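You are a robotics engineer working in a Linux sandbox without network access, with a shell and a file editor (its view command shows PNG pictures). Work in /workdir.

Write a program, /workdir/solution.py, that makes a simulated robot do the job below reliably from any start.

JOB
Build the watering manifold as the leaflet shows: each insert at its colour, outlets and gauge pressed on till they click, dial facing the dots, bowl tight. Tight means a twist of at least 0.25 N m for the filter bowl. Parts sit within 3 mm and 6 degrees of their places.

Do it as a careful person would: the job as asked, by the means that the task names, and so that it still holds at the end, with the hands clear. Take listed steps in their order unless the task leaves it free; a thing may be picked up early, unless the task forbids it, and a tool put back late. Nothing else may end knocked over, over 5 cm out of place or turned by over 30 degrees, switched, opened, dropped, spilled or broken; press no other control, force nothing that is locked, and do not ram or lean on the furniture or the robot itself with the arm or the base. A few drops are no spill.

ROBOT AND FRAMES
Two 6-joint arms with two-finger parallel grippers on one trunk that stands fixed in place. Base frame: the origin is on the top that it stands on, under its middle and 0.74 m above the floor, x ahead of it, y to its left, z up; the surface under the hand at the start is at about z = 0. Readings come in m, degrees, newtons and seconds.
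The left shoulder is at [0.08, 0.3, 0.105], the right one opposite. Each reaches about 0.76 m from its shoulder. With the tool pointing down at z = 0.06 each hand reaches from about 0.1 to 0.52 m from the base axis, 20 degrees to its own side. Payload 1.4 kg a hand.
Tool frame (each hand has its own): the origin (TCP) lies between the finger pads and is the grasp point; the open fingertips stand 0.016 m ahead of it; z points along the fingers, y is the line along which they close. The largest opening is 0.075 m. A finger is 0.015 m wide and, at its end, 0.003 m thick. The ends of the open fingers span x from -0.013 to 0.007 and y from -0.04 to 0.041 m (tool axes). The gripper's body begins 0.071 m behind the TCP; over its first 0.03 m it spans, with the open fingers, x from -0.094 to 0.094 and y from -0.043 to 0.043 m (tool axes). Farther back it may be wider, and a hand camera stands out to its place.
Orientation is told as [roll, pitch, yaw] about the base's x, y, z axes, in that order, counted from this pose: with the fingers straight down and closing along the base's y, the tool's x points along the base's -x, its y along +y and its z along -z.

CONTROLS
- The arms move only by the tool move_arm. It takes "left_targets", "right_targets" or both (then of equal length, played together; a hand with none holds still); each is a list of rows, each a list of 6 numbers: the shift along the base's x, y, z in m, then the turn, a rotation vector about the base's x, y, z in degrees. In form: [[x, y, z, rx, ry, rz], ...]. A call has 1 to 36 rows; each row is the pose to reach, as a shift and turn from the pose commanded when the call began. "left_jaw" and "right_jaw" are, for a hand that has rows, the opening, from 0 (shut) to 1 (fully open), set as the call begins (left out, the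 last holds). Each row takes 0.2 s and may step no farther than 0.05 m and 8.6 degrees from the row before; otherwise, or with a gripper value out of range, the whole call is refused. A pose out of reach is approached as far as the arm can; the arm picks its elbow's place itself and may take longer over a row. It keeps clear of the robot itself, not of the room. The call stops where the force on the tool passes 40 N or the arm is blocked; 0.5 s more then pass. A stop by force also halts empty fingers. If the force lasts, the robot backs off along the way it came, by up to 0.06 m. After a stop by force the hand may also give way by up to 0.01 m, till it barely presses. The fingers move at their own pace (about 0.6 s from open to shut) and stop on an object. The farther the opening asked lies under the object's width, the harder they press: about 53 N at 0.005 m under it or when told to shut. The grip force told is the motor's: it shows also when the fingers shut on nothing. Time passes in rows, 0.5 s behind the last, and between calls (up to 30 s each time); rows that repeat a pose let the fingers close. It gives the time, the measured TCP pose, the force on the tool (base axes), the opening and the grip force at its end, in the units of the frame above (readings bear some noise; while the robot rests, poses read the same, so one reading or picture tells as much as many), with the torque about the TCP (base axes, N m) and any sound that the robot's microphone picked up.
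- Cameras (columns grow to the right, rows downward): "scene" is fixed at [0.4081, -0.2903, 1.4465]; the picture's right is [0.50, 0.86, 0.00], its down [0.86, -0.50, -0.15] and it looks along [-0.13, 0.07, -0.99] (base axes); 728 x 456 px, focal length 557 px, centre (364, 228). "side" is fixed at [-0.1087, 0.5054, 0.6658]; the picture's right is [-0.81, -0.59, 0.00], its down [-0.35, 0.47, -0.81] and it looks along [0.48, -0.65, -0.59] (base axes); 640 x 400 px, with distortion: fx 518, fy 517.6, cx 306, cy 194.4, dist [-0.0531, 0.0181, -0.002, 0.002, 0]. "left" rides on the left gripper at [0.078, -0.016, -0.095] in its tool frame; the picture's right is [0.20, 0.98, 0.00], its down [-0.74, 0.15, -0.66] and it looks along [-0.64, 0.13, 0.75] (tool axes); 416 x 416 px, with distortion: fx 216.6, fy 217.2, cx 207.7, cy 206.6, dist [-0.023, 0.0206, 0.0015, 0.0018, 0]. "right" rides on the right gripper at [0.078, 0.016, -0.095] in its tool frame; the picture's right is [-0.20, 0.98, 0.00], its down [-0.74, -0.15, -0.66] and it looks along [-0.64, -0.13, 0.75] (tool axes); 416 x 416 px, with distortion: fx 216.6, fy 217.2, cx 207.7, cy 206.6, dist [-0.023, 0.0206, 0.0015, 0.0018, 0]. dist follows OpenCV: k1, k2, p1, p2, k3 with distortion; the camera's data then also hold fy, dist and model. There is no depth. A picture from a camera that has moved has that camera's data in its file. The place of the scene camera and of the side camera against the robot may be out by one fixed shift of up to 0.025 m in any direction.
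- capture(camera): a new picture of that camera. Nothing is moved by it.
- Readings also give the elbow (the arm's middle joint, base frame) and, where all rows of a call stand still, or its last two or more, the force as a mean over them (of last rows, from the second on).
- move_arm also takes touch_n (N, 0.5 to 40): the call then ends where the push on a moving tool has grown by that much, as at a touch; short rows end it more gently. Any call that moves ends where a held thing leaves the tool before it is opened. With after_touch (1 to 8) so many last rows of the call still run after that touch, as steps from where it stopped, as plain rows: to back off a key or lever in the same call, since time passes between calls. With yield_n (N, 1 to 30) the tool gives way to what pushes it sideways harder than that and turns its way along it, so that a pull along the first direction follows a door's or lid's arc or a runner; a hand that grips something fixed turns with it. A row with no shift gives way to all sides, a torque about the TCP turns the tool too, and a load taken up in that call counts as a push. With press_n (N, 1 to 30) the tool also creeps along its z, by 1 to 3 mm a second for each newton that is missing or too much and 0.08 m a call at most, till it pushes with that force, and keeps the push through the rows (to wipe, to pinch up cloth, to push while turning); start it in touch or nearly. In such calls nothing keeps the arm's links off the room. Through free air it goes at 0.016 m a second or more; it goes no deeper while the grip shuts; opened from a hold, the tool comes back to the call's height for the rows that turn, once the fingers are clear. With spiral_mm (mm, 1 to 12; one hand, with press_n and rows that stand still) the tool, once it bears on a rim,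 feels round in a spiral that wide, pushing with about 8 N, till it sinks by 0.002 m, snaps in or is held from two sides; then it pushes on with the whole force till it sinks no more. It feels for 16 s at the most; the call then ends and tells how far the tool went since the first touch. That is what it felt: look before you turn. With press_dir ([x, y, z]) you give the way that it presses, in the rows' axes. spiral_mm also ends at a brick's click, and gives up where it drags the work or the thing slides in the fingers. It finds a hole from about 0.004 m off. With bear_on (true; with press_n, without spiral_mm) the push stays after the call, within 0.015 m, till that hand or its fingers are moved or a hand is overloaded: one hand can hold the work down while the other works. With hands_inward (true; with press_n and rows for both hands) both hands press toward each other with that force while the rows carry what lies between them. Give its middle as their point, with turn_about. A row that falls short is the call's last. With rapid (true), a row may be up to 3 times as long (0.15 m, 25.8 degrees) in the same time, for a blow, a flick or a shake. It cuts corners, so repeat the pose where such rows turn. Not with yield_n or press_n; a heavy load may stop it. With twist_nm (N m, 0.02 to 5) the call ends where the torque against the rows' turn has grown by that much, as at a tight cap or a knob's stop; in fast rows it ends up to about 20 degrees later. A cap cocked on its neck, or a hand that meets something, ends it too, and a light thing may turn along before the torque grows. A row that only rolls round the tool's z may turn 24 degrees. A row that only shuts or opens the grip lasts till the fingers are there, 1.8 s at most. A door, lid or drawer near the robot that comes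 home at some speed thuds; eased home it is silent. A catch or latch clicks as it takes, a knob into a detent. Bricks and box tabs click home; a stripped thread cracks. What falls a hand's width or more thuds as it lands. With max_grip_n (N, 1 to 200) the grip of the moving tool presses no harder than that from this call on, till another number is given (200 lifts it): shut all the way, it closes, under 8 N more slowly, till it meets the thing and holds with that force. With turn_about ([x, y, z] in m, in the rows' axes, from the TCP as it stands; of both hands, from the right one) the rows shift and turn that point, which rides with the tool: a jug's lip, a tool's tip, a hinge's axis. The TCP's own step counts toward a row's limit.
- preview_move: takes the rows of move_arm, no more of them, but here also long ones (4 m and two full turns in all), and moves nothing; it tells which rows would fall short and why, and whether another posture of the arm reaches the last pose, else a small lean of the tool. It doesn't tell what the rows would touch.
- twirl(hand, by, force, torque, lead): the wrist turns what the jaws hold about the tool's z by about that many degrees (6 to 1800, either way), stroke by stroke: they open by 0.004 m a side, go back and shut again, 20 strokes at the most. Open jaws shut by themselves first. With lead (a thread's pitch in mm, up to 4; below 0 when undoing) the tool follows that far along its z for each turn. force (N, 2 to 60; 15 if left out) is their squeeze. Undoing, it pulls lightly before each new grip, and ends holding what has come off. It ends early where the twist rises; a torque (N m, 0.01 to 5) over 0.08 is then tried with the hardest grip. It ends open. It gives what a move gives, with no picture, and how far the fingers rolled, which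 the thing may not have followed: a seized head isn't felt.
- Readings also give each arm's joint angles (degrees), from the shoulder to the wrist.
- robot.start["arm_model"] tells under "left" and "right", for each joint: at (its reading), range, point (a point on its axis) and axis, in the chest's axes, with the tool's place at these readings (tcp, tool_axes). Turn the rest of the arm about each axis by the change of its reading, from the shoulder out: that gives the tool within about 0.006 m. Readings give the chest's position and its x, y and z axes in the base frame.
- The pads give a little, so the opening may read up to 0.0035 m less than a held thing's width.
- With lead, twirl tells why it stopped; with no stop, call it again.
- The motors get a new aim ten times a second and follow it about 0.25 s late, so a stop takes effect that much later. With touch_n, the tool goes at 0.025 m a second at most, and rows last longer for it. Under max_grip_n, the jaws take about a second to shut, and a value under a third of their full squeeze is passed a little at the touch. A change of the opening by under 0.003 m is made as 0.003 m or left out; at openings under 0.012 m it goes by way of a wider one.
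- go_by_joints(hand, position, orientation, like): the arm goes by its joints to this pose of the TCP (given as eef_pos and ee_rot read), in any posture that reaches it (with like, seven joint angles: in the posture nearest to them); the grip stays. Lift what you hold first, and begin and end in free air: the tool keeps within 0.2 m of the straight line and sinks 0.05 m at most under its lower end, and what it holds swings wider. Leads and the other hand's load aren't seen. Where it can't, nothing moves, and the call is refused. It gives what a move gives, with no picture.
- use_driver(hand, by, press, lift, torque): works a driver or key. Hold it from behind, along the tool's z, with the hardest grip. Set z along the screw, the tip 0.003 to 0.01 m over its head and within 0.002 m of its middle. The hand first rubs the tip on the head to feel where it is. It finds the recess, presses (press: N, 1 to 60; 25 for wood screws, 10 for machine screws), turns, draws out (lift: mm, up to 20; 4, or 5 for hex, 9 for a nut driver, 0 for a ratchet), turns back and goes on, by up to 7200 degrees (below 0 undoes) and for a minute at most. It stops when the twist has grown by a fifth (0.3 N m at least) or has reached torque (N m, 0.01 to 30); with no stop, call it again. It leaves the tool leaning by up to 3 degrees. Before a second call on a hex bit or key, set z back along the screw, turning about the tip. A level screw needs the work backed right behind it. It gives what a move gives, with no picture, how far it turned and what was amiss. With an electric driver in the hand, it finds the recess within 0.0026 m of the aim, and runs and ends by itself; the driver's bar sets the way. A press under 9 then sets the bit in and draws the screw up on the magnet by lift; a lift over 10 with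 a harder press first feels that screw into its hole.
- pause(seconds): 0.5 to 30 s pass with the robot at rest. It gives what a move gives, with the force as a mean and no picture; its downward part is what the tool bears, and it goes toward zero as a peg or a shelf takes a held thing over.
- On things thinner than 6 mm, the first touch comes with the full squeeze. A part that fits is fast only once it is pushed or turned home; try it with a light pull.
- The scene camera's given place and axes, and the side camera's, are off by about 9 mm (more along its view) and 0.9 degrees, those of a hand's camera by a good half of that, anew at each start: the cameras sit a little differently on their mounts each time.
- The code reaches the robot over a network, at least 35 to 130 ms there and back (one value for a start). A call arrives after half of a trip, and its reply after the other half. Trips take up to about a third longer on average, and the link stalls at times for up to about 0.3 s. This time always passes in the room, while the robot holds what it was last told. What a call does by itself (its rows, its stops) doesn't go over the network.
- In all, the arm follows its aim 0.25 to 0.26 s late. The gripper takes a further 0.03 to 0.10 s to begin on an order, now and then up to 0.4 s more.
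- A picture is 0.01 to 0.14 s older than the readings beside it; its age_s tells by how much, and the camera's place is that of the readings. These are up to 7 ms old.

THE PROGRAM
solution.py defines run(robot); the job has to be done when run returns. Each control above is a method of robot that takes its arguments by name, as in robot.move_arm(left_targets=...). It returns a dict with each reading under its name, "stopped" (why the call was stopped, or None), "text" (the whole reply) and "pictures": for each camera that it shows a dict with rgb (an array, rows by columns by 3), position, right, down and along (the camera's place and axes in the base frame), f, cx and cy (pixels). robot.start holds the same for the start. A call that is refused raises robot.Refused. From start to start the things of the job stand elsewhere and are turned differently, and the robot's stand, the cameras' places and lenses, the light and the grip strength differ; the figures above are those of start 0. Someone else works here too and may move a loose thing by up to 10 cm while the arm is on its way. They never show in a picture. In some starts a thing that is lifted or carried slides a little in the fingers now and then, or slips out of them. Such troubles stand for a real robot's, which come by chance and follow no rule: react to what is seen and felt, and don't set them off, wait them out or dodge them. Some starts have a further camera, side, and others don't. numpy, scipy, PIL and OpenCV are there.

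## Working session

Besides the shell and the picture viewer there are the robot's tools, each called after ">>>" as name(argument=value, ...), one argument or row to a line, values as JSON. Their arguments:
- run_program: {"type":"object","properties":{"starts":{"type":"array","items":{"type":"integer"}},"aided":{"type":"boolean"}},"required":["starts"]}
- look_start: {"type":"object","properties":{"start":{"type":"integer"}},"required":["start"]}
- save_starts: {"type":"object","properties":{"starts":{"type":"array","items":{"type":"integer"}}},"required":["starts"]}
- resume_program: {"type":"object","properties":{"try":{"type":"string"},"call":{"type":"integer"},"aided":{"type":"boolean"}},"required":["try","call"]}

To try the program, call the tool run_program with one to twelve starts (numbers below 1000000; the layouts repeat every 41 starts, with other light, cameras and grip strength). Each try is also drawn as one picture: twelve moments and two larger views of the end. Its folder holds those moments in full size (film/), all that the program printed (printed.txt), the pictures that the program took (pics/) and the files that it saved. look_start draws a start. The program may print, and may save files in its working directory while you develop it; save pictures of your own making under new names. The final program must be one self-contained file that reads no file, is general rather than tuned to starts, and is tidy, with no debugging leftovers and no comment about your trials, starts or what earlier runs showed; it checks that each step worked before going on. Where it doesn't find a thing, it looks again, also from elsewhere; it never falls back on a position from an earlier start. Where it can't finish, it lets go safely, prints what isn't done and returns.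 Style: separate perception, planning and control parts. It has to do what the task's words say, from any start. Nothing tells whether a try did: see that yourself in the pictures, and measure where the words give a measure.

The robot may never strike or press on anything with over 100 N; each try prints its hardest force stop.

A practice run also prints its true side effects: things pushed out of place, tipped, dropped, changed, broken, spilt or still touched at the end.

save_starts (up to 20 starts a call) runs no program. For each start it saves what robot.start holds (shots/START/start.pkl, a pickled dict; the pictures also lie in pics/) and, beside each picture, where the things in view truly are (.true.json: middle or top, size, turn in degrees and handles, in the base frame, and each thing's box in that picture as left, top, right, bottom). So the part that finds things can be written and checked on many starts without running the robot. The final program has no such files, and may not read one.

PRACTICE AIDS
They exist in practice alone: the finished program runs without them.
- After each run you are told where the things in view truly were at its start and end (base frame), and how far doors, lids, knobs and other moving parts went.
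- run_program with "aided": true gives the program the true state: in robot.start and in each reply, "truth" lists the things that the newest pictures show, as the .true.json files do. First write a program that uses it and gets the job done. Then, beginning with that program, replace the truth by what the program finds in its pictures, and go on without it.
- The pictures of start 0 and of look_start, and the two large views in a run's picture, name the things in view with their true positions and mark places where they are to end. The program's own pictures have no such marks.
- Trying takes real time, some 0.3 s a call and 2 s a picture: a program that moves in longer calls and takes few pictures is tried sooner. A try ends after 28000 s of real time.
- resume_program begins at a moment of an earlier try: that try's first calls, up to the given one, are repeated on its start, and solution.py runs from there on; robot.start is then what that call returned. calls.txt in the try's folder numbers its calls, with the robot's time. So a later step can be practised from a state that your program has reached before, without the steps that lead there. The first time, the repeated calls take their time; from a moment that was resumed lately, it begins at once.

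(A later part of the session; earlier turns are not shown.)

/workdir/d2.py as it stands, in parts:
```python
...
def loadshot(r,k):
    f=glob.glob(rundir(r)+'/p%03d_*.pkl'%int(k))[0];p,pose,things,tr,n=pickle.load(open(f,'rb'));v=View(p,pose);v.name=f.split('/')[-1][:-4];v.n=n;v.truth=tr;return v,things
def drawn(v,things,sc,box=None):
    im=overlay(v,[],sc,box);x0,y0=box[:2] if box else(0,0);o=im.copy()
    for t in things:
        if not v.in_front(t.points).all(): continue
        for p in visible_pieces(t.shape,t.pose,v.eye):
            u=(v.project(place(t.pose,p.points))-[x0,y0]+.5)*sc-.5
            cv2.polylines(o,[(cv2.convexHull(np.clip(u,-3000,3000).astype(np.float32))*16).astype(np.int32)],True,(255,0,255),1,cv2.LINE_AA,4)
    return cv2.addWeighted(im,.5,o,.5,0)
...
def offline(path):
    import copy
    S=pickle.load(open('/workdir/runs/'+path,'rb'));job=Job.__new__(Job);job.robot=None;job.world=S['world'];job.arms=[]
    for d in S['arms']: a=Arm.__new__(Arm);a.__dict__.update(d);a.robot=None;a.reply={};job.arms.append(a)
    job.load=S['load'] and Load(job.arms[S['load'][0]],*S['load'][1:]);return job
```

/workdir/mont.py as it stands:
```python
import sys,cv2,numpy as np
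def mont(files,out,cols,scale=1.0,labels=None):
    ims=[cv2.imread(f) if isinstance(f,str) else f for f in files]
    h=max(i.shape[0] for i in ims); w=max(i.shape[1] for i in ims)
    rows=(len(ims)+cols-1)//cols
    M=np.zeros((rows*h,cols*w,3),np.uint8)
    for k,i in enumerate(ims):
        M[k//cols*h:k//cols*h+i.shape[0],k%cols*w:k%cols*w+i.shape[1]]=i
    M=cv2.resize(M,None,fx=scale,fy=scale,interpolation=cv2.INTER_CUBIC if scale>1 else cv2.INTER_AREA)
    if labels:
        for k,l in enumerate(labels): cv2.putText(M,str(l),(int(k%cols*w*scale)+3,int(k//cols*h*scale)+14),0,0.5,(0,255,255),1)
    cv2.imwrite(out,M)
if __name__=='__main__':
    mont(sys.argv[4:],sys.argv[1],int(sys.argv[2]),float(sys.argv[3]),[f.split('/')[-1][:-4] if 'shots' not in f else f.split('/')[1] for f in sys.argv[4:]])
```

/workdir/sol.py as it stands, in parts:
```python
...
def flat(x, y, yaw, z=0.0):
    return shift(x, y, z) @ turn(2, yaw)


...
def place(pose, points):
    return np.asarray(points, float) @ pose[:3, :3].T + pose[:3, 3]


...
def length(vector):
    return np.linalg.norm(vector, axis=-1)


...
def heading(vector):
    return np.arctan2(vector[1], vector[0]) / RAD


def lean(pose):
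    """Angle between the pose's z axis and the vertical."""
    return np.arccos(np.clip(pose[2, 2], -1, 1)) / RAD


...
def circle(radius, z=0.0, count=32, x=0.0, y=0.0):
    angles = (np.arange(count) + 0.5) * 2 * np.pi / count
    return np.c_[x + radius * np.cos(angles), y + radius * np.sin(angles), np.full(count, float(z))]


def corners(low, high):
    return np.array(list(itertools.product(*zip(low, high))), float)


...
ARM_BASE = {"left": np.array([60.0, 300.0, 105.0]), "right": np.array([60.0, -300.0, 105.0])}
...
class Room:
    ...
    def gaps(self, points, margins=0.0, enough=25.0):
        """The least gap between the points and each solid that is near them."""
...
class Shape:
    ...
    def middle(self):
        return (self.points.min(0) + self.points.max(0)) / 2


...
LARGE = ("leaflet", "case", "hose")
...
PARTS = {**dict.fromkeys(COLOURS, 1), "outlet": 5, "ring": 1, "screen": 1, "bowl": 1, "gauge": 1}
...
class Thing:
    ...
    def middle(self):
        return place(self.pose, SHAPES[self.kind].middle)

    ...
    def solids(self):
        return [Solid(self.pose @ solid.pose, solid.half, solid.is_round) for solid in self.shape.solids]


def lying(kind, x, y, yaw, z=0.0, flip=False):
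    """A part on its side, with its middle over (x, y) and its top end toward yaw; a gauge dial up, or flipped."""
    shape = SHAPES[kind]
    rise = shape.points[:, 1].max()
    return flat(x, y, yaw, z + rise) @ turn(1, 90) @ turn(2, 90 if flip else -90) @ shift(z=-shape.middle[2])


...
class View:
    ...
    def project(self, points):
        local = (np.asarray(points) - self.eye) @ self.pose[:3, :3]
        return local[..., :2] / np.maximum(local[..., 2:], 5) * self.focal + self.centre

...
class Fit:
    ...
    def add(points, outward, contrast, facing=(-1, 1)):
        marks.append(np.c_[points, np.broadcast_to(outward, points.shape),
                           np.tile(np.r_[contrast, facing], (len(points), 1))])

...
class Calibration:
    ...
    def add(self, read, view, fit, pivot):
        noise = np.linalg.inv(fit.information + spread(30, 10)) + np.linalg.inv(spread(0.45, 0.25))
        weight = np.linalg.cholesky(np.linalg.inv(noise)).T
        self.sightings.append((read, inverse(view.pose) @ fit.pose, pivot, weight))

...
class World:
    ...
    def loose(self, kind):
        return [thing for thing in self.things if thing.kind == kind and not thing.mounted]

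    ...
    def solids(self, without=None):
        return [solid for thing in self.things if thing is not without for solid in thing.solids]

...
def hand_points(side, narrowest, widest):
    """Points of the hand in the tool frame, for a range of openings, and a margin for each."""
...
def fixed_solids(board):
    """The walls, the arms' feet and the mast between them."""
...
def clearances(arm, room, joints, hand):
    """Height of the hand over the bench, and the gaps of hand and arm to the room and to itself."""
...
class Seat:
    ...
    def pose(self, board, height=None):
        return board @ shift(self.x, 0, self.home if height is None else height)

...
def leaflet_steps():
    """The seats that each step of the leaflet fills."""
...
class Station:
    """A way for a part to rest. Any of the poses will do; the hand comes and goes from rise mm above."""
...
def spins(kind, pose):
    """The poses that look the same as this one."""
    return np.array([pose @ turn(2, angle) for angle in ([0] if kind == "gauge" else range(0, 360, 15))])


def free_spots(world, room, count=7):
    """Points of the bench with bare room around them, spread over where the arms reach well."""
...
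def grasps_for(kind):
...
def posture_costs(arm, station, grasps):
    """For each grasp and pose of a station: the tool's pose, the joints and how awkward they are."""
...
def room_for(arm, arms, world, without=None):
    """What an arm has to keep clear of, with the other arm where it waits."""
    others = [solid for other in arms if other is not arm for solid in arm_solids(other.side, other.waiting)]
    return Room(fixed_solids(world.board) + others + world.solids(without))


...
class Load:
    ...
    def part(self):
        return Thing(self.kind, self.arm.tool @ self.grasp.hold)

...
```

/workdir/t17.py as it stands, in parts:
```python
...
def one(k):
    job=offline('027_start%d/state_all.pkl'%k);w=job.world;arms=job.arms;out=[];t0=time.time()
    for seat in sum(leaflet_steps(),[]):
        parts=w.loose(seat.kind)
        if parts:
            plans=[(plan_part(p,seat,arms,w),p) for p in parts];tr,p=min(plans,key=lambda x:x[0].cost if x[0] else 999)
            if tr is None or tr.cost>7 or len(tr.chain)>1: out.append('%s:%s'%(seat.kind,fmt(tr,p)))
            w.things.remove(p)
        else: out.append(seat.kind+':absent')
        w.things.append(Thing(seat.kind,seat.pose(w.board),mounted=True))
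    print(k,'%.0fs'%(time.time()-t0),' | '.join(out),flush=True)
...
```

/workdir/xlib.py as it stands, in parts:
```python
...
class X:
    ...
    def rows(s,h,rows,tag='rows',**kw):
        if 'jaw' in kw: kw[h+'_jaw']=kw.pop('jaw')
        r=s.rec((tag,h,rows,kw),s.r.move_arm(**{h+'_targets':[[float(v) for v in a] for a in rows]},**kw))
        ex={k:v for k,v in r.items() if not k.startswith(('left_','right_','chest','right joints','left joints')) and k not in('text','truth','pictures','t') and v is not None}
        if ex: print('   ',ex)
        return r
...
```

```bash
cd /workdir && for s in 15 16 25 31 32 40; do echo "## $s"; grep -a -e " seen " runs/027_start$s/out.txt | sed -e 's/  */ /g' -e 's/\[ /[/g' -e 's/ \]/]/g' | cut -d' ' -f3- | cut -c1-120; done
```

```text
## 15
outlet [242.6 -679.4 14.8] 89.9 0.554 ((outlet [234. -676. 15.] 90 -21))
outlet [431.7 -610.4 26.9] 0.0393 0.854 ((outlet [423. -608. 27.] 0 -62))
outlet [590.7 -595. 14.7] 90 0.75 ((outlet [581. -592. 15.] 90 -160))
blue [449.3 -484.4 20.] 0.0274 0.956 ((insert [440. -482. 20.] 0 -90))
outlet [215.2 -466.1 14.8] 89.8 0.545 ((outlet [204. -464. 15.] 90 9))
green [552.2 -433.6 14.] 0.0101 0.891 ((insert [543. -433. 14.] 0 153))
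yellow [506.2 -312.8 14.] 0.0616 0.94 ((insert [497. -310. 14.] 0 102))
gauge [476.4 -133.2 10.] 90 0.484 ((gauge [467. -134. 10.] 90 122))
ring [244.4 -59.8 10.4] 0.146 0.855 ((ring [237. -60. 11.] 0 -121) (rest [237. -60. 6.] 0 -121))
bowl [461.8 -5.2 25.] 90.1 0.731 ((bowl [455. -7. 25.] 91 -17))
## 16
outlet [407.9 -655. 14.6] 90 0.614 ((outlet [405. -661. 15.] 90 -37))
outlet [613.5 -525.8 14.8] 90 0.598 ((outlet [613. -532. 15.] 90 150))
outlet [264.3 -509.2 27.] 0.0174 0.745 ((outlet [263. -514. 27.] 0 -108))
blue [409.3 -461.5 8.4] 90 0.767 ((insert [409. -468. 8.] 90 177))
yellow [399.4 -367.2 14.] 0.0206 0.979 ((insert [400. -373. 14.] 0 -129))
white [569. -320.3 14.] 0.0555 0.976 ((insert [569. -327. 14.] 0 -42))
gauge [532.7 -245. 9.9] 89.9 0.697 ((gauge [533. -251. 10.] 90 -45))
bowl [524.3 -115. 24.8] 90 0.813 ((bowl [526. -121. 25.] 91 75))
screen [393.6 -60.7 35.] 0.0333 0.864 ((screen [396. -66. 35.] 0 143))
ring [367.5 34.1 10.9] 0.031 0.799 ((ring [371. 29. 11.] 0 -74) (rest [371. 29. 6.] 0 -74))
## 25
outlet [536.1 -628.2 14.8] 90 0.567 ((outlet [546. -630. 15.] 90 161))
outlet [269.5 -580.4 14.7] 90 0.49 ((outlet [281. -582. 15.] 90 140))
outlet [360.8 -564.3 14.8] 89.9 0.504 ((outlet [371. -568. 15.] 90 117))
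blue [430.3 -480.6 20.] 0.0293 0.909 ((insert [440. -482. 20.] 0 -90))
screen [494.1 -441.6 35.] 0.19 0.88 ((screen [504. -444. 35.] 0 -130))
yellow [518.1 -216.6 14.] 0.0647 0.902 ((insert [529. -219. 14.] 0 101))
gauge [503.7 -97.1 10.3] 89.9 0.586 ((gauge [515. -101. 10.] 90 39))
ring [323.1 11.7 11.2] 0.0942 0.662 ((ring [336. 10. 11.] 0 -69) (rest [336. 10. 6.] 0 -69))
bowl [517.6 56. 25.1] 89.9 0.887 ((bowl [530. 52. 25.] 91 77))
## 31
outlet [290.7 -577.7 14.7] 90 0.63 ((outlet [285. -582. 15.] 90 31))
outlet [420. -552.8 14.7] 90.1 0.709 ((outlet [415. -557. 15.] 90 -37))
outlet [562.4 -470.5 14.8] 89.9 0.731 ((outlet [556. -476. 15.] 90 0))
outlet [259.8 -403.7 27.] 0.0164 0.809 ((outlet [257. -408. 27.] 0 -51))
white [443.4 -335.7 20.] 0.0251 0.977 ((insert [440. -340. 20.] 0 -90) (strip [440. -340. 9.] 0 -90))
yellow [528.1 -216.3 14.] 0.0398 0.938 ((insert [526. -222. 14.] 0 -176))
green [396.3 -201.9 14.] 180 0.76 ((insert [393. -205. 14.] 0 140))
gauge [492.5 -17.6 9.7] 90.1 0.616 ((gauge [492. -23. 10.] 90 117))
ring [239. 65.2 11.] 0.094 0.837 ((ring [239. 61. 11.] 0 -106) (rest [239. 61. 6.] 0 -106))
bowl [424.5 134.2 25.2] 90 0.91 ((bowl [423. 131. 25.] 91 119))
## 32
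outlet [445.9 -536.5 14.5] 89.8 0.575 ((outlet [443. -543. 15.] 90 122))
outlet [572.4 -490.5 14.7] 89.8 0.548 ((outlet [568. -497. 15.] 90 5))
outlet [292.1 -450.1 14.7] 90 0.642 ((outlet [288. -455. 15.] 90 -111))
red [506.7 -378.8 14.] 0.0413 0.918 ((insert [504. -384. 14.] 0 61))
blue [576.1 -308.8 14.] 0.0194 0.976 ((insert [575. -318. 14.] 0 -103))
white [403.2 -234.3 14.1] 180 0.765 ((insert [401. -242. 14.] 0 55))
green [553.5 -186.7 14.] 0.0141 0.833 ((insert [554. -198. 14.] 0 64))
gauge [509.8 -47. 9.8] 90 0.52 ((gauge [510. -55. 10.] 90 40))
bowl [506.7 56.5 25.2] 90.1 0.901 ((bowl [508. 49. 25.] 91 140))
ring [232.4 78. 11.] 0.0513 0.705 ((ring [235. 73. 11.] 0 -109) (rest [235. 73. 6.] 0 -109))
screen [526.3 145.9 35.] 0.147 0.917 ((screen [531. 136. 35.] 0 32))
## 40
outlet [410.8 -575.3 14.5] 90.2 0.604 ((outlet [412. -574. 15.] 90 124))
outlet [501.1 -534.9 14.7] 89.9 0.604 ((outlet [500. -534. 15.] 90 33))
outlet [246.4 -505.9 27.] 0.0672 0.844 ((outlet [247. -506. 27.] 0 -101))
outlet [301.6 -441.7 14.7] 89.9 0.522 ((outlet [302. -442. 15.] 90 -172))
blue [484.7 -410.8 14.] 0.0476 0.854 ((insert [484. -411. 14.] 0 73))
green [560.5 -267.9 14.] 0.0188 0.933 ((insert [561. -269. 14.] 0 72))
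gauge [523. -118.9 9.7] 90 0.667 ((gauge [525. -122. 10.] 90 -176))
bowl [452.5 -25.3 25.4] 90 0.893 ((bowl [453. -26. 25.] 91 -51))
screen [436.4 73.7 35.] 0.0696 0.863 ((screen [436. 72. 35.] 0 78))
ring [218.8 101.8 10.4] 0.0725 0.889 ((ring [219. 100. 11.] 0 -117) (rest [219. 100. 6.] 0 -117))
```

```bash
cd /workdir && for s in 13 16 31 32; do echo "## $s"; ls runs/027_start$s/*.jpg | xargs -n1 basename | tr '\n' ' '; echo; done; grep -a -n -e "refine green" -e "refine yellow" runs/027_start13/out.txt | cut -c1-150; grep -a -e "refine yellow" runs/027_start16/out.txt| cut -c1-150; grep -a -e "refine green" runs/027_start31/out.txt| cut -c1-150; grep -a -e "refine white" runs/027_start32/out.txt| cut -c1-150; cat t15.py
```

```text
## 13
p001_survey.jpg p002_survey.jpg p003_inspect_outlet.jpg p004_inspect_outlet.jpg p005_inspect_outlet.jpg p006_inspect_red.jpg p007_inspect_outlet.jpg p008_inspect_green.jpg p009_inspect_gauge.jpg p010_inspect_bowl.jpg p011_inspect_ring.jpg 
## 16
p001_survey.jpg p002_survey.jpg p003_inspect_outlet.jpg p004_inspect_outlet.jpg p005_inspect_outlet.jpg p006_inspect_blue.jpg p007_inspect_yellow.jpg p008_inspect_white.jpg p009_inspect_gauge.jpg p010_inspect_bowl.jpg p011_inspect_screen.jpg p012_inspect_ring.jpg 
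## 31
p001_survey.jpg p002_survey.jpg p003_inspect_outlet.jpg p004_inspect_outlet.jpg p005_inspect_outlet.jpg p006_inspect_outlet.jpg p007_inspect_white.jpg p008_inspect_yellow.jpg p009_inspect_green.jpg p010_inspect_gauge.jpg p011_inspect_ring.jpg p012_inspect_bowl.jpg 
## 32
p001_survey.jpg p002_survey.jpg p003_inspect_outlet.jpg p004_inspect_outlet.jpg p005_inspect_outlet.jpg p006_inspect_red.jpg p007_inspect_blue.jpg p008_inspect_white.jpg p009_inspect_green.jpg p010_inspect_gauge.jpg p011_inspect_bowl.jpg p012_inspect_ring.jpg p013_inspect_screen.jpg 
53:52/96s    refine green [ 439.3 -305.5   32. ] lean 0 0 False 44 0.898
54:52/96s    refine green [ 440.1 -308.1   26.5] lean 90 90 False 22 0.349
55:52/96s    refine green [ 433.2 -306.4   31.7] lean 40 13 False 33 0.75
56:52/96s    refine green [ 438.3 -304.4   32. ] lean 180 180 False 48 0.906
62:56/104s    refine green [ 439.5 -303.8   20. ] lean 0 0 True 35 1
63:56/104s    refine green [ 433.5 -292.3   32. ] lean 0 29 False 39 0.907
64:56/104s    refine green [ 436.2 -298.3   26.5] lean 90 90 False 30 0.698
65:56/104s    refine green [ 433.7 -292.6   31.7] lean 40 76 False 31 0.689
66:56/104s    refine green [ 435.7 -298.9   31.9] lean 0 29 False 38 0.905
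67:56/104s    refine yellow [ 398.  -144.7    8.5] lean 90 90 False 73 0.924
68:56/104s    refine yellow [ 397.1 -146.2   13.7] lean 40 65 False 63 0.787
69:56/104s    refine yellow [ 395.  -141.1   14. ] lean 0 0 False 19 0.328
70:56/104s    refine yellow [ 397.1 -139.1   14. ] lean 180 180 False 22 0.349
48/90s    refine yellow [ 399.9 -367.5   14. ] lean 0 0 False 47 0.979
48/90s    refine yellow [ 396.9 -368.7    8.5] lean 90 90 False 24 0.407
48/90s    refine yellow [ 403.  -371.7   13.7] lean 40 40 False 43 0.796
48/90s    refine yellow [ 401.9 -369.6   14. ] lean 180 180 False 41 0.837
51/98s    refine yellow [ 400.9 -367.    14. ] lean 0 0 False 27 0.9
51/98s    refine yellow [ 393.9 -369.     8.5] lean 90 90 False 28 0.966
51/98s    refine yellow [ 398.5 -367.1   13.7] lean 40 40 False 20 0.556
51/98s    refine yellow [ 393.7 -369.    14. ] lean 180 165 False 21 0.7
51/98s    refine yellow [ 400.4 -367.2   14. ] lean 0 0 False 28 0.933
51/93s    refine green [ 394.7 -199.7   14. ] lean 0 0 False 46 0.852
51/93s    refine green [ 388.5 -200.7    8.5] lean 90 100 False 43 0.827
51/93s    refine green [ 391.3 -200.8   13.7] lean 40 3 False 44 0.815
55/101s    refine green [ 394.2 -199.5   14. ] lean 0 7 False 33 0.767
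55/101s    refine green [ 391.  -200.8    8.5] lean 90 90 False 23 0.377
55/101s    refine green [ 389.2 -200.5   13.7] lean 40 10 False 33 0.647
55/101s    refine green [ 396.3 -202.5   14. ] lean 180 180 False 38 0.76
55/101s    refine green [ 394.3 -199.6   14. ] lean 0 0 False 31 0.646
52/101s    refine white [ 402.1 -236.7   14. ] lean 0 0 False 35 0.7
52/101s    refine white [ 403.1 -233.7   14. ] lean 180 180 False 39 0.765
52/101s    refine white [ 404.2 -231.5   13.7] lean 40 40 False 35 0.648
52/101s    refine white [ 397.6 -233.2    8.5] lean 90 90 False 24 0.4
56/111s    refine white [ 398.6 -235.    14. ] lean 0 0 False 39 0.812
56/111s    refine white [ 387.9 -238.3    8.5] lean 90 113 False 23 0.575
56/111s    refine white [ 394.2 -234.1   13.7] lean 40 6 False 40 0.851
56/111s    refine white [ 388.4 -239.1   14. ] lean 180 180 False 29 0.604
56/111s    refine white [ 395.2 -236.3   14.1] lean 180 180 False 22 0.458
59/118s    refine white [ 400.5 -238.3   14. ] lean 0 0 False 30 0.811
# re-run observe on saved inspect shots (world = the saved things, as a stand-in)
from d2 import *
import sol,sys
LOG=[];sol.trace=lambda *a:LOG.append(' '.join('%.3g'%x if isinstance(x,float) else str(x) for x in a))
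def redo(r,k,verbose=True,recall=False):
    v,th=loadshot(r,k);kind=v.name.split('_')[-1]
    mount=nudged(np.eye(4),np.zeros(6));L=pickle.load(open(rundir(r)+'/calls.pkl','rb'))
    job=offline(rundir(r).split('/')[-1]+'/state_prep.pkl');arm=job.arms[0]
    hide_gripper(v,v.pose@inverse(arm.calibration.mount),L[v.n-2][2]['right_opening']*1000)
    w=World(th[0].pose);w.things=[t for t in th if recall or t.kind!=kind or t.mounted]
    for t in w.things: t.__dict__.setdefault('share',0)
    c=v.on_plane([v.centre+(6,-78)],18)[0];LOG.clear();t0=time.time();w.observe(v,c,170)
    if verbose: print(r,v.name,'%.1fs'%(time.time()-t0));[print(l) for l in LOG if kind in l or (kind,l.split()[0]) in(('gauge','dial'),('bowl','ribs'))]
    print('   ->',[(t.middle.round(),round(lean(t.pose)),t.pose[2,1].round(1),round(t.share,2)) for t in w.loose(kind)],[(np.array(t['centre'])*1000,t['tilt']) for t in v.truth if KIND.get(t['name'])==kind and length(np.array(t['centre'])[:2]*1000-c[:2])<80])
    return v,w
if __name__=='__main__':
    for a in sys.argv[1:]: redo(*a.split('/'))
```

```bash
cd /workdir && cat > m2.py <<'EOF'
# m2.py run:start/k/kind ... : zoom (plain | drawn) on the kind in each shot
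import sys
from d2 import *
ims=[];names=[]
for a in sys.argv[1:]:
    r,k,kind=a.split('/');v,th=loadshot(r,k);t=min([t for t in th if t.kind==kind],key=lambda t:length(v.project(t.middle)-v.centre+(0,70)))
    u=v.project(t.points);c=(u.min(0)+u.max(0))/2;rr=max((u.max(0)-u.min(0)).max()*.95,22);px=300;box=(c[0]-rr,c[1]-rr,c[0]+rr,c[1]+rr)
    ims+= [cv2.resize(drawn(v,x,px/(2*rr),box),(px,px)) for x in([],[t])];names+=[a,'lean %.0f'%lean(t.pose)]
mont(ims,'v/a.png',4,1,names)
EOF
python3 m2.py 27:13/8/green 27:13/9/yellow 27:16/7/yellow 27:16/8/yellow 27:31/8/green 27:31/9/green 27:32/8/white 27:32/9/white
```

```text
(no output)
```

View /workdir/v/a.png

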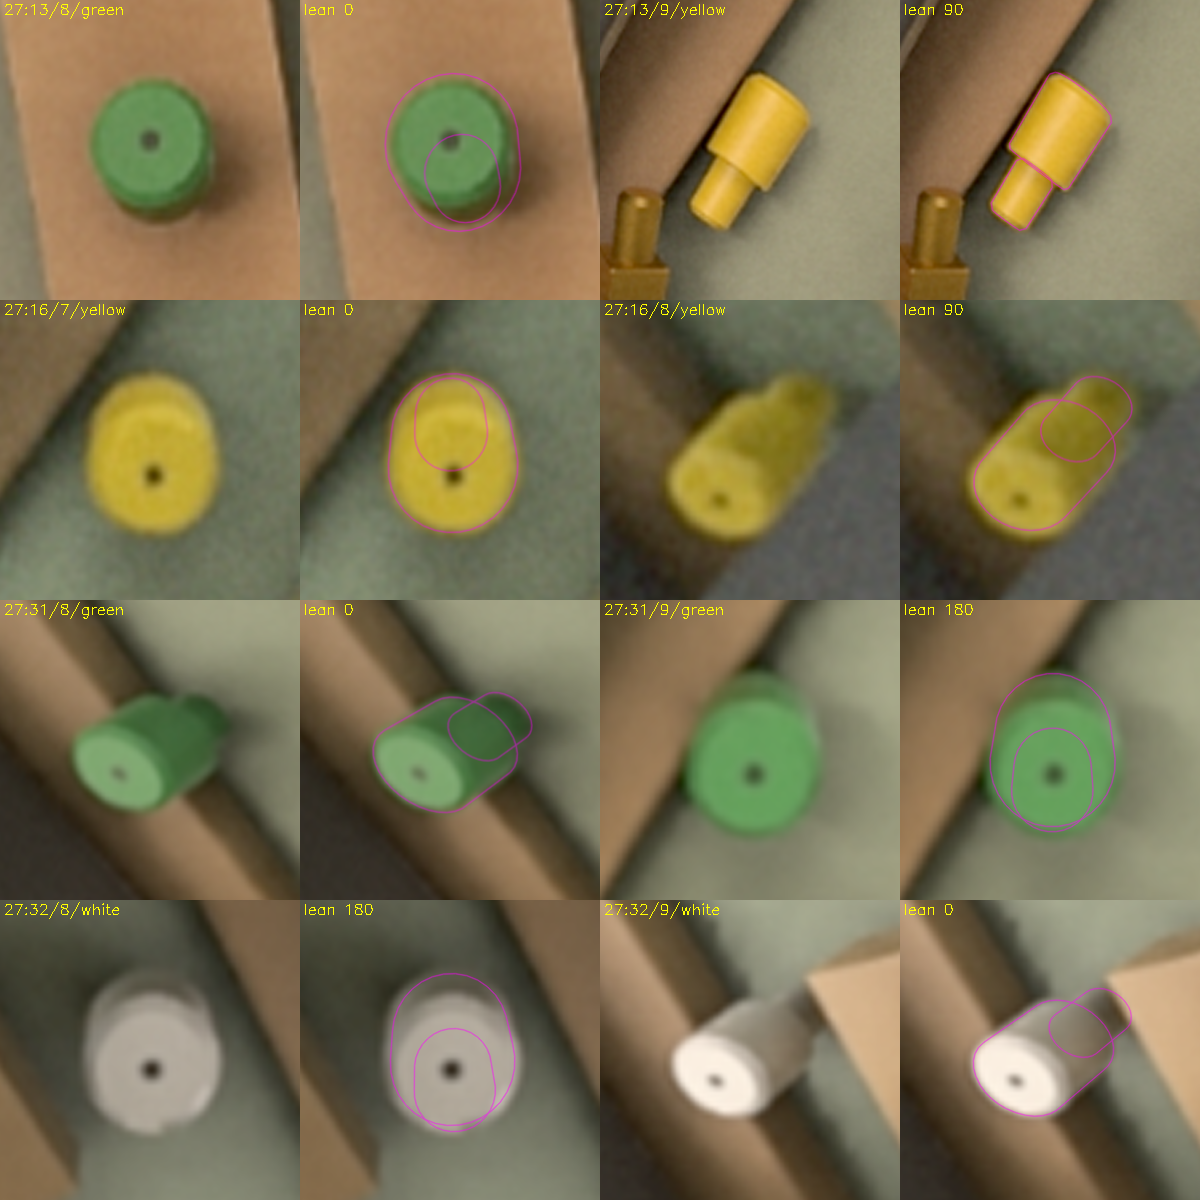

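```bash
cd /workdir && cat > t18.py <<'EOF'
# top-down map of a world + best clearances for the part near a point
from d2 import *
import sys
def topmap(job,c,R=330,px=520,extra=()):
    im=np.full((px,px,3),255,np.uint8);f=lambda P:np.c_[(c[1]-P[:,1])/R*px/2+px/2,(c[0]-P[:,0])/R*px/2+px/2]
    for s in fixed_solids(job.world.board)+job.world.solids():
        h=s.half;P=np.vstack([circle(h[0],-h[2]),circle(h[0],h[2])]) if s.is_round else corners(-h,h)
        cv2.polylines(im,[cv2.convexHull(np.clip(f(place(s.pose,P)),-5000,5000).astype(np.int32))],True,(90,90,90),1,cv2.LINE_AA)
    for t in job.world.things:
        if t.kind in PARTS or t.kind in LARGE: cv2.putText(im,t.kind[:4],tuple(f(t.middle[None])[0].astype(int)),0,.4,(200,0,0))
    for b in ARM_BASE.values():
        for r in(500,600,700): cv2.polylines(im,[f(circle(r,0,128,b[0],b[1])).astype(np.int32)],True,(200,230,200),1)
    for P in extra:
        for p in f(P): cv2.circle(im,tuple(p.astype(int)),1,(0,0,255),-1)
    return im
def why(k,kind,xy):
    job=offline('027_start%d/state_all.pkl'%k);part=min(job.world.loose(kind),key=lambda t:length(t.middle[:2]-xy));best=None;rows=[]
    for arm in job.arms:
        room=job.room(arm,part);G=grasps_for(part.kind);T,J,C=posture_costs(arm,Station(spins(part.kind,part.pose)),G)
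        for g,i in zip(*np.nonzero(np.isfinite(C))):
            hand=hand_points(arm.side,G[g].width,G[g].opening);h,gaps=clearances(arm,room,J[g,i],hand);rows.append((round(min(h+1,gaps.min()),1),round(h,1),round(gaps.min(),1),arm.side,round(G[g].tilt),G[g].opening,G[g].hold[:3,3].round().tolist(),J[g,i].round().tolist(),place(T[g,i],hand[0])))
    rows.sort(key=lambda r:-r[0]);print(k,kind,part.middle,'axis',round(heading(part.pose[:,2])),'radial',[round(heading(part.middle-b)) for b in ARM_BASE.values()],len(rows))
    for r in rows[:3]: print('  ',*r[:-1])
    return topmap(job,part.middle,extra=[rows[0][-1]] if rows else [])
if __name__=='__main__':
    C=[(0,'outlet',(573,-512)),(19,'outlet',(685,-534)),(16,'outlet',(614,-526)),(14,'outlet',(623,-68)),(14,'outlet',(741,-5)),(0,'bowl',(514,-22)),(31,'bowl',(424,134)),(25,'bowl',(518,56)),(13,'yellow',(398,-145))]
    mont([why(*c) for c in C],'v/a.png',3,1,[str(c) for c in C])
EOF
python3 t18.py
```

```text
0 outlet [ 572.82 -512.08   14.82] axis -18 radial [-58, -22] 8
   -4.3 -5.3 25.0 right -110 43 [16.0, 0.0, -8.0] [-23.0, 62.0, 36.0, 64.0, -4.0, -0.0]
   -4.3 -5.3 25.0 right -110 37 [16.0, 0.0, -8.0] [-23.0, 62.0, 36.0, 64.0, -4.0, -0.0]
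   -9.1 -10.1 13.4 right -110 37 [16.0, 0.0, -8.0] [-18.0, 61.0, 40.0, 61.0, 12.0, -1.0]
19 outlet [ 684.8  -533.86   14.76] axis -23 radial [-53, -21] 0
16 outlet [ 613.54 -525.79   14.82] axis -30 radial [-56, -22] 0
14 outlet [623.04 -68.1   15.13] axis -25 radial [-33, 22] 0
14 outlet [740.79  -5.29  14.79] axis 83 radial [-24, 23] 0
0 bowl [513.61 -21.68  25.33] axis -73 radial [-35, 32] 202
   11.6 10.6 25.0 right -90 56 [51.0, 0.0, 10.0] [26.0, 45.0, 65.0, 58.0, -0.0, 104.0]
   11.6 10.6 25.0 right 90 56 [-53.0, 0.0, 10.0] [36.0, 52.0, 53.0, 64.0, 2.0, -67.0]
   10.8 9.8 25.0 right -90 62 [51.0, 0.0, 10.0] [26.0, 45.0, 65.0, 58.0, -0.0, 104.0]
31 bowl [424.47 134.19  25.15] axis 119 radial [-24, 50] 202
   19.2 18.2 19.3 left 90 62 [-53.0, 0.0, 10.0] [-26.0, 36.0, 78.0, 66.0, 3.0, 29.0]
   19.2 18.2 19.3 left 90 56 [-53.0, 0.0, 10.0] [-26.0, 36.0, 78.0, 66.0, 3.0, 29.0]
   11.4 10.4 18.5 right 90 56 [-53.0, 0.0, 10.0] [49.0, 58.0, 40.0, 68.0, 6.0, 109.0]
25 bowl [517.61  55.95  25.15] axis 77 radial [-28, 38] 110
   -9.4 -2.3 -9.4 left -110 56 [42.0, 0.0, -17.0] [-30.0, 52.0, 53.0, 66.0, -22.0, -106.0]
   -10.0 -3.0 -10.0 left -110 62 [42.0, 0.0, -17.0] [-30.0, 52.0, 53.0, 66.0, -22.0, -106.0]
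   -12.3 8.1 -12.3 left -110 56 [48.0, 0.0, -8.0] [-30.0, 50.0, 53.0, 67.0, -22.0, -106.0]
13 yellow [ 397.98 -145.05    8.39] axis 94 radial [-53, 25] 202
   -4.1 -0.5 -4.1 right -90 30 [22.0, 0.0, 13.0] [29.0, 44.0, 69.0, 81.0, -8.0, -64.0]
   -4.1 -0.5 -4.1 right 90 30 [-20.0, 0.0, 13.0] [17.0, 38.0, 80.0, 77.0, -5.0, 105.0]
   -4.1 -0.5 -4.1 right -90 30 [25.0, 0.0, 13.0] [29.0, 45.0, 68.0, 81.0, -8.0, -63.0]
```

View /workdir/v/a.png

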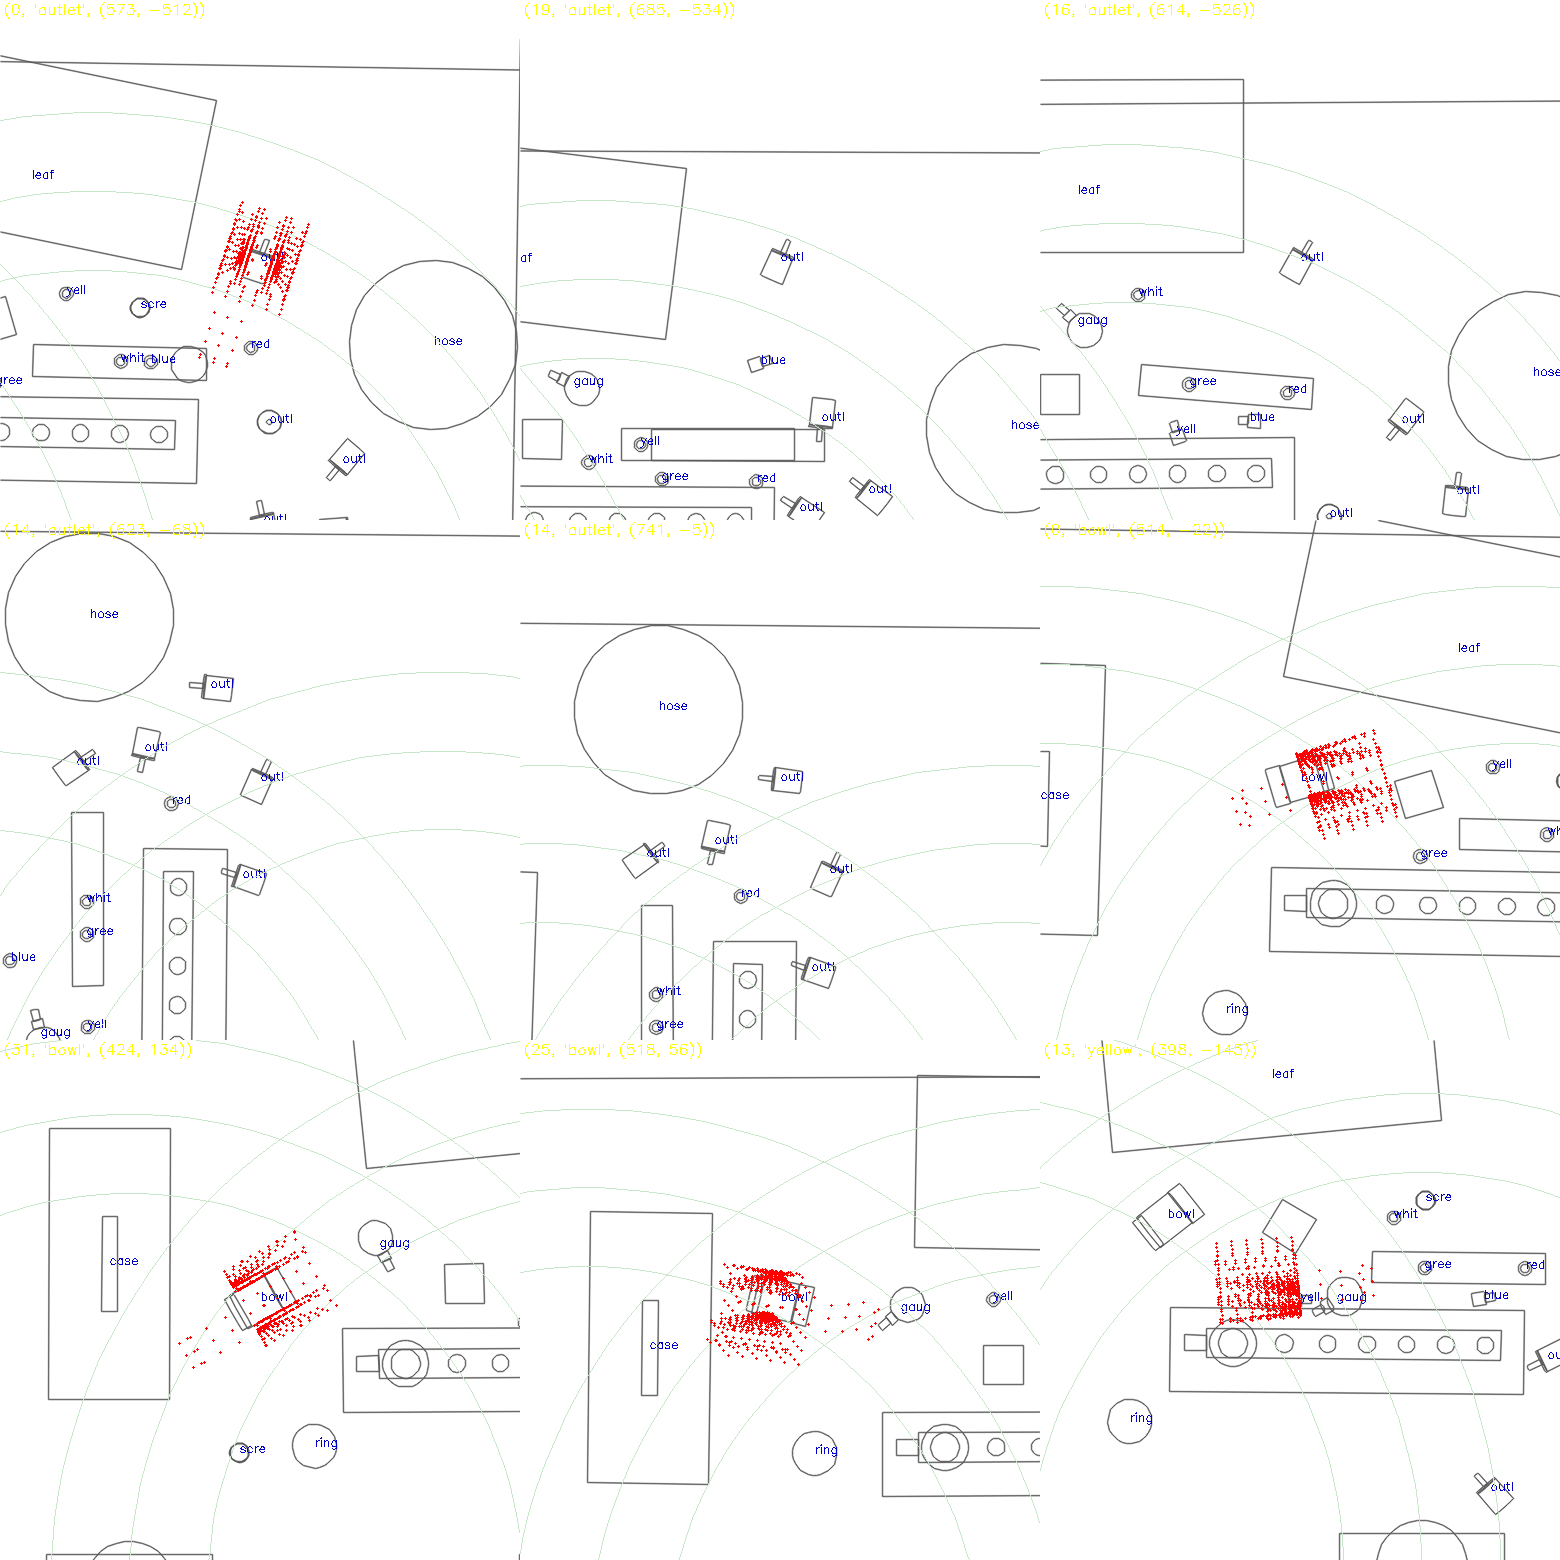

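```bash
cd /workdir && cat > t19.py <<'EOF'
from d2 import *
import sys
for k in (0,31):
    job=offline('027_start%d/state_all.pkl'%k);w=job.world
    for seat in sum(leaflet_steps()[:4],[]):
        p=w.loose(seat.kind)
        if p: w.things.remove(p[0])
        w.things.append(Thing(seat.kind,seat.pose(w.board),mounted=True))
    part=w.loose('bowl')[0];seat=leaflet_steps()[4][0];rooms=[room_for(a,job.arms,w,part) for a in job.arms]
    spots=free_spots(w,rooms[0]);print(k,np.array(spots)[:,:2].tolist())
    G=grasps_for('bowl')
    for s in spots:
        for st,name in [(Station(spins('bowl',flat(s[0],s[1],0))),'up')]:
            ok=set()
            for a,room in zip(job.arms,rooms):
                T,J,C=posture_costs(a,st,G)
                for g,i in zip(*np.nonzero(np.isfinite(C))):
                    if (a.side[0],round(G[g].tilt)) in ok: continue
                    h,gaps=clearances(a,room,J[g,i],hand_points(a.side,G[g].width,G[g].opening))
                    if h>-.3 and gaps.min()>0: ok.add((a.side[0],round(G[g].tilt)))
            print(s[:2],name,sorted(ok))
EOF
python3 t19.py | cut -c1-330
```

```text
0 [[190.0, -480.0], [170.0, -100.0], [330.0, -560.0], [230.0, -600.0], [90.0, -520.0], [170.0, 20.0], [450.0, 120.0]]
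[ 190. -480.] up [('r', -58), ('r', -50), ('r', -42), ('r', -34), ('r', -24), ('r', -12), ('r', 0), ('r', 12), ('r', 24), ('r', 34), ('r', 40), ('r', 46), ('r', 54)]
[ 170. -100.] up [('l', -58), ('l', -50), ('l', -42), ('l', -34), ('l', -24), ('l', -12), ('l', 0), ('l', 12), ('l', 24), ('l', 34), ('l', 40), ('l', 46), ('r', -58), ('r', -50), ('r', -42), ('r', -34), ('r', -24), ('r', -12), ('r', 0), ('r', 12), ('r', 24), ('r', 34), ('r', 40), ('r', 46), ('r', 54)]
[ 330. -560.] up [('r', -58), ('r', -50), ('r', -42), ('r', -34), ('r', -24), ('r', -12), ('r', 0), ('r', 12), ('r', 24), ('r', 34), ('r', 40), ('r', 46), ('r', 54)]
[ 230. -600.] up [('r', -58), ('r', -50), ('r', -42), ('r', -34), ('r', -24), ('r', -12), ('r', 0), ('r', 12), ('r', 24), ('r', 34), ('r', 40), ('r', 46), ('r', 54)]
[  90. -520.] up [('r', -58), ('r', -50), ('r', -42), ('r', -34), ('r', -24), ('r', -12), ('r', 0), ('r', 12), ('r', 24), ('r', 34), ('r', 40), ('r', 46), ('r', 54)]
[170.  20.] up [('l', -58), ('l', -50), ('l', -42), ('l', -34), ('l', -24), ('l', -12), ('l', 0), ('l', 12), ('l', 24), ('l', 34), ('l', 40), ('l', 46), ('l', 54), ('r', -58), ('r', -50), ('r', -42), ('r', -34), ('r', -24), ('r', -12), ('r', 0), ('r', 12), ('r', 24), ('r', 34), ('r', 40), ('r', 46)]
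[450. 120.] up [('l', -58), ('l', -50), ('l', -42), ('l', -34), ('l', -24), ('l', -12), ('l', 0), ('l', 12), ('l', 24), ('l', 34), ('l', 40), ('l', 46), ('l', 54), ('r', -58), ('r', -50), ('r', -42), ('r', -34), ('r', 34), ('r', 40)]
31 [[170.0, -100.0], [190.0, -480.0], [330.0, -540.0], [230.0, -580.0], [170.0, 20.0], [90.0, -520.0], [450.0, 120.0]]
[ 170. -100.] up [('l', -58), ('l', -50), ('l', -42), ('l', -34), ('l', -24), ('l', -12), ('l', 0), ('l', 12), ('l', 24), ('l', 34), ('l', 40), ('l', 46), ('r', -58), ('r', -50), ('r', -42), ('r', -34), ('r', -24), ('r', -12), ('r', 0), ('r', 12), ('r', 24), ('r', 34), ('r', 40), ('r', 46), ('r', 54)]
[ 190. -480.] up [('r', -58), ('r', -50), ('r', -42), ('r', -34), ('r', -24), ('r', -12), ('r', 0), ('r', 12), ('r', 24), ('r', 34), ('r', 40), ('r', 46), ('r', 54)]
[ 330. -540.] up [('r', -58), ('r', -50), ('r', -42), ('r', -34), ('r', -24), ('r', -12), ('r', 0), ('r', 12), ('r', 24), ('r', 34), ('r', 40), ('r', 46), ('r', 54)]
[ 230. -580.] up [('r', -58), ('r', -50), ('r', -42), ('r', -34), ('r', -24), ('r', -12), ('r', 0), ('r', 12), ('r', 24), ('r', 34), ('r', 40), ('r', 46), ('r', 54)]
[170.  20.] up [('l', -58), ('l', -50), ('l', -42), ('l', -34), ('l', -24), ('l', -12), ('l', 0), ('l', 12), ('l', 24), ('l', 34), ('l', 40), ('l', 46), ('l', 54), ('r', -58), ('r', -50), ('r', -42), ('r', -34), ('r', -24), ('r', -12), ('r', 0), ('r', 12), ('r', 24), ('r', 34), ('r', 40), ('r', 46)]
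[  90. -520.] up [('r', -58), ('r', -50), ('r', -42), ('r', -34), ('r', -24), ('r', -12), ('r', 0), ('r', 12), ('r', 24), ('r', 34), ('r', 40), ('r', 46), ('r', 54)]
[450. 120.] up [('l', -58), ('l', -50), ('l', -42), ('l', -34), ('l', -24), ('l', -12), ('l', 0), ('l', 12), ('l', 24), ('l', 34), ('l', 40), ('l', 46), ('r', -58), ('r', -50), ('r', -42), ('r', -34), ('r', 34), ('r', 40), ('r', 46)]
```

```bash
cd /workdir && cat > t19.py <<'EOF'
from d2 import *
import sys
def feas(job,rooms,st,G):
    ok=set()
    for a,room in zip(job.arms,rooms):
        T,J,C=posture_costs(a,st,G)
        for g,i in zip(*np.nonzero(np.isfinite(C))):
            if (a.side[0]+str(round(G[g].tilt))) in ok: continue
            h,gaps=clearances(a,room,J[g,i],hand_points(a.side,G[g].width,G[g].opening))
            if h>-.3 and gaps.min()>0: ok.add(a.side[0]+str(round(G[g].tilt)))
    return ' '.join(sorted(ok))
for k in (0,31):
    job=offline('027_start%d/state_all.pkl'%k);w=job.world
    for seat in sum(leaflet_steps()[:4],[]):
        p=w.loose(seat.kind)
        if p: w.things.remove(p[0])
        w.things.append(Thing(seat.kind,seat.pose(w.board),mounted=True))
    part=w.loose('bowl')[0];seat=leaflet_steps()[4][0];rooms=[room_for(a,job.arms,w,part) for a in job.arms]
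    spots=free_spots(w,rooms[0]);G=grasps_for('bowl')
    print(k,'first',feas(job,rooms,Station(spins('bowl',part.pose)),G))
    print('last',feas(job,rooms,Station(spins('bowl',seat.pose(w.board)),75,seat=seat),G),seat.pose(w.board)[:3,3])
    for yaw in range(0,360,60): print(yaw,feas(job,rooms,Station(spins('bowl',lying('bowl',190,-480,yaw))),G))
EOF
python3 t19.py | cut -c1-330
```

```text
0 first l-110 r-110 r-58 r-70 r-90 r110 r54 r70 r90
last  [356.58 -63.98  48.  ]
0 r-110 r-58 r-70 r-90 r110
60 r-110 r-58 r-70 r-90 r110 r40 r46 r54 r70 r90
120 r110 r70 r90
180 r-50 r-58 r-70 r-90 r110 r34 r40 r46 r54 r70 r90
240 r-110 r-50 r-58 r-70 r-90 r110 r70 r90
300 r-110 r-58 r-70 r-90
31 first l110 l90 r-110 r-90 r110 r90
last  [343.58 -50.64  48.  ]
0 r-110 r-50 r-58 r-70 r-90 r110 r90
60 r-110 r-58 r-70 r-90 r110 r40 r46 r54 r70 r90
120 r110 r70 r90
180 r-50 r-58 r-70 r-90 r110 r34 r40 r46 r54 r70 r90
240 r-110 r-50 r-58 r-70 r-90 r110 r70 r90
300 r-110 r-58 r-70 r-90
```

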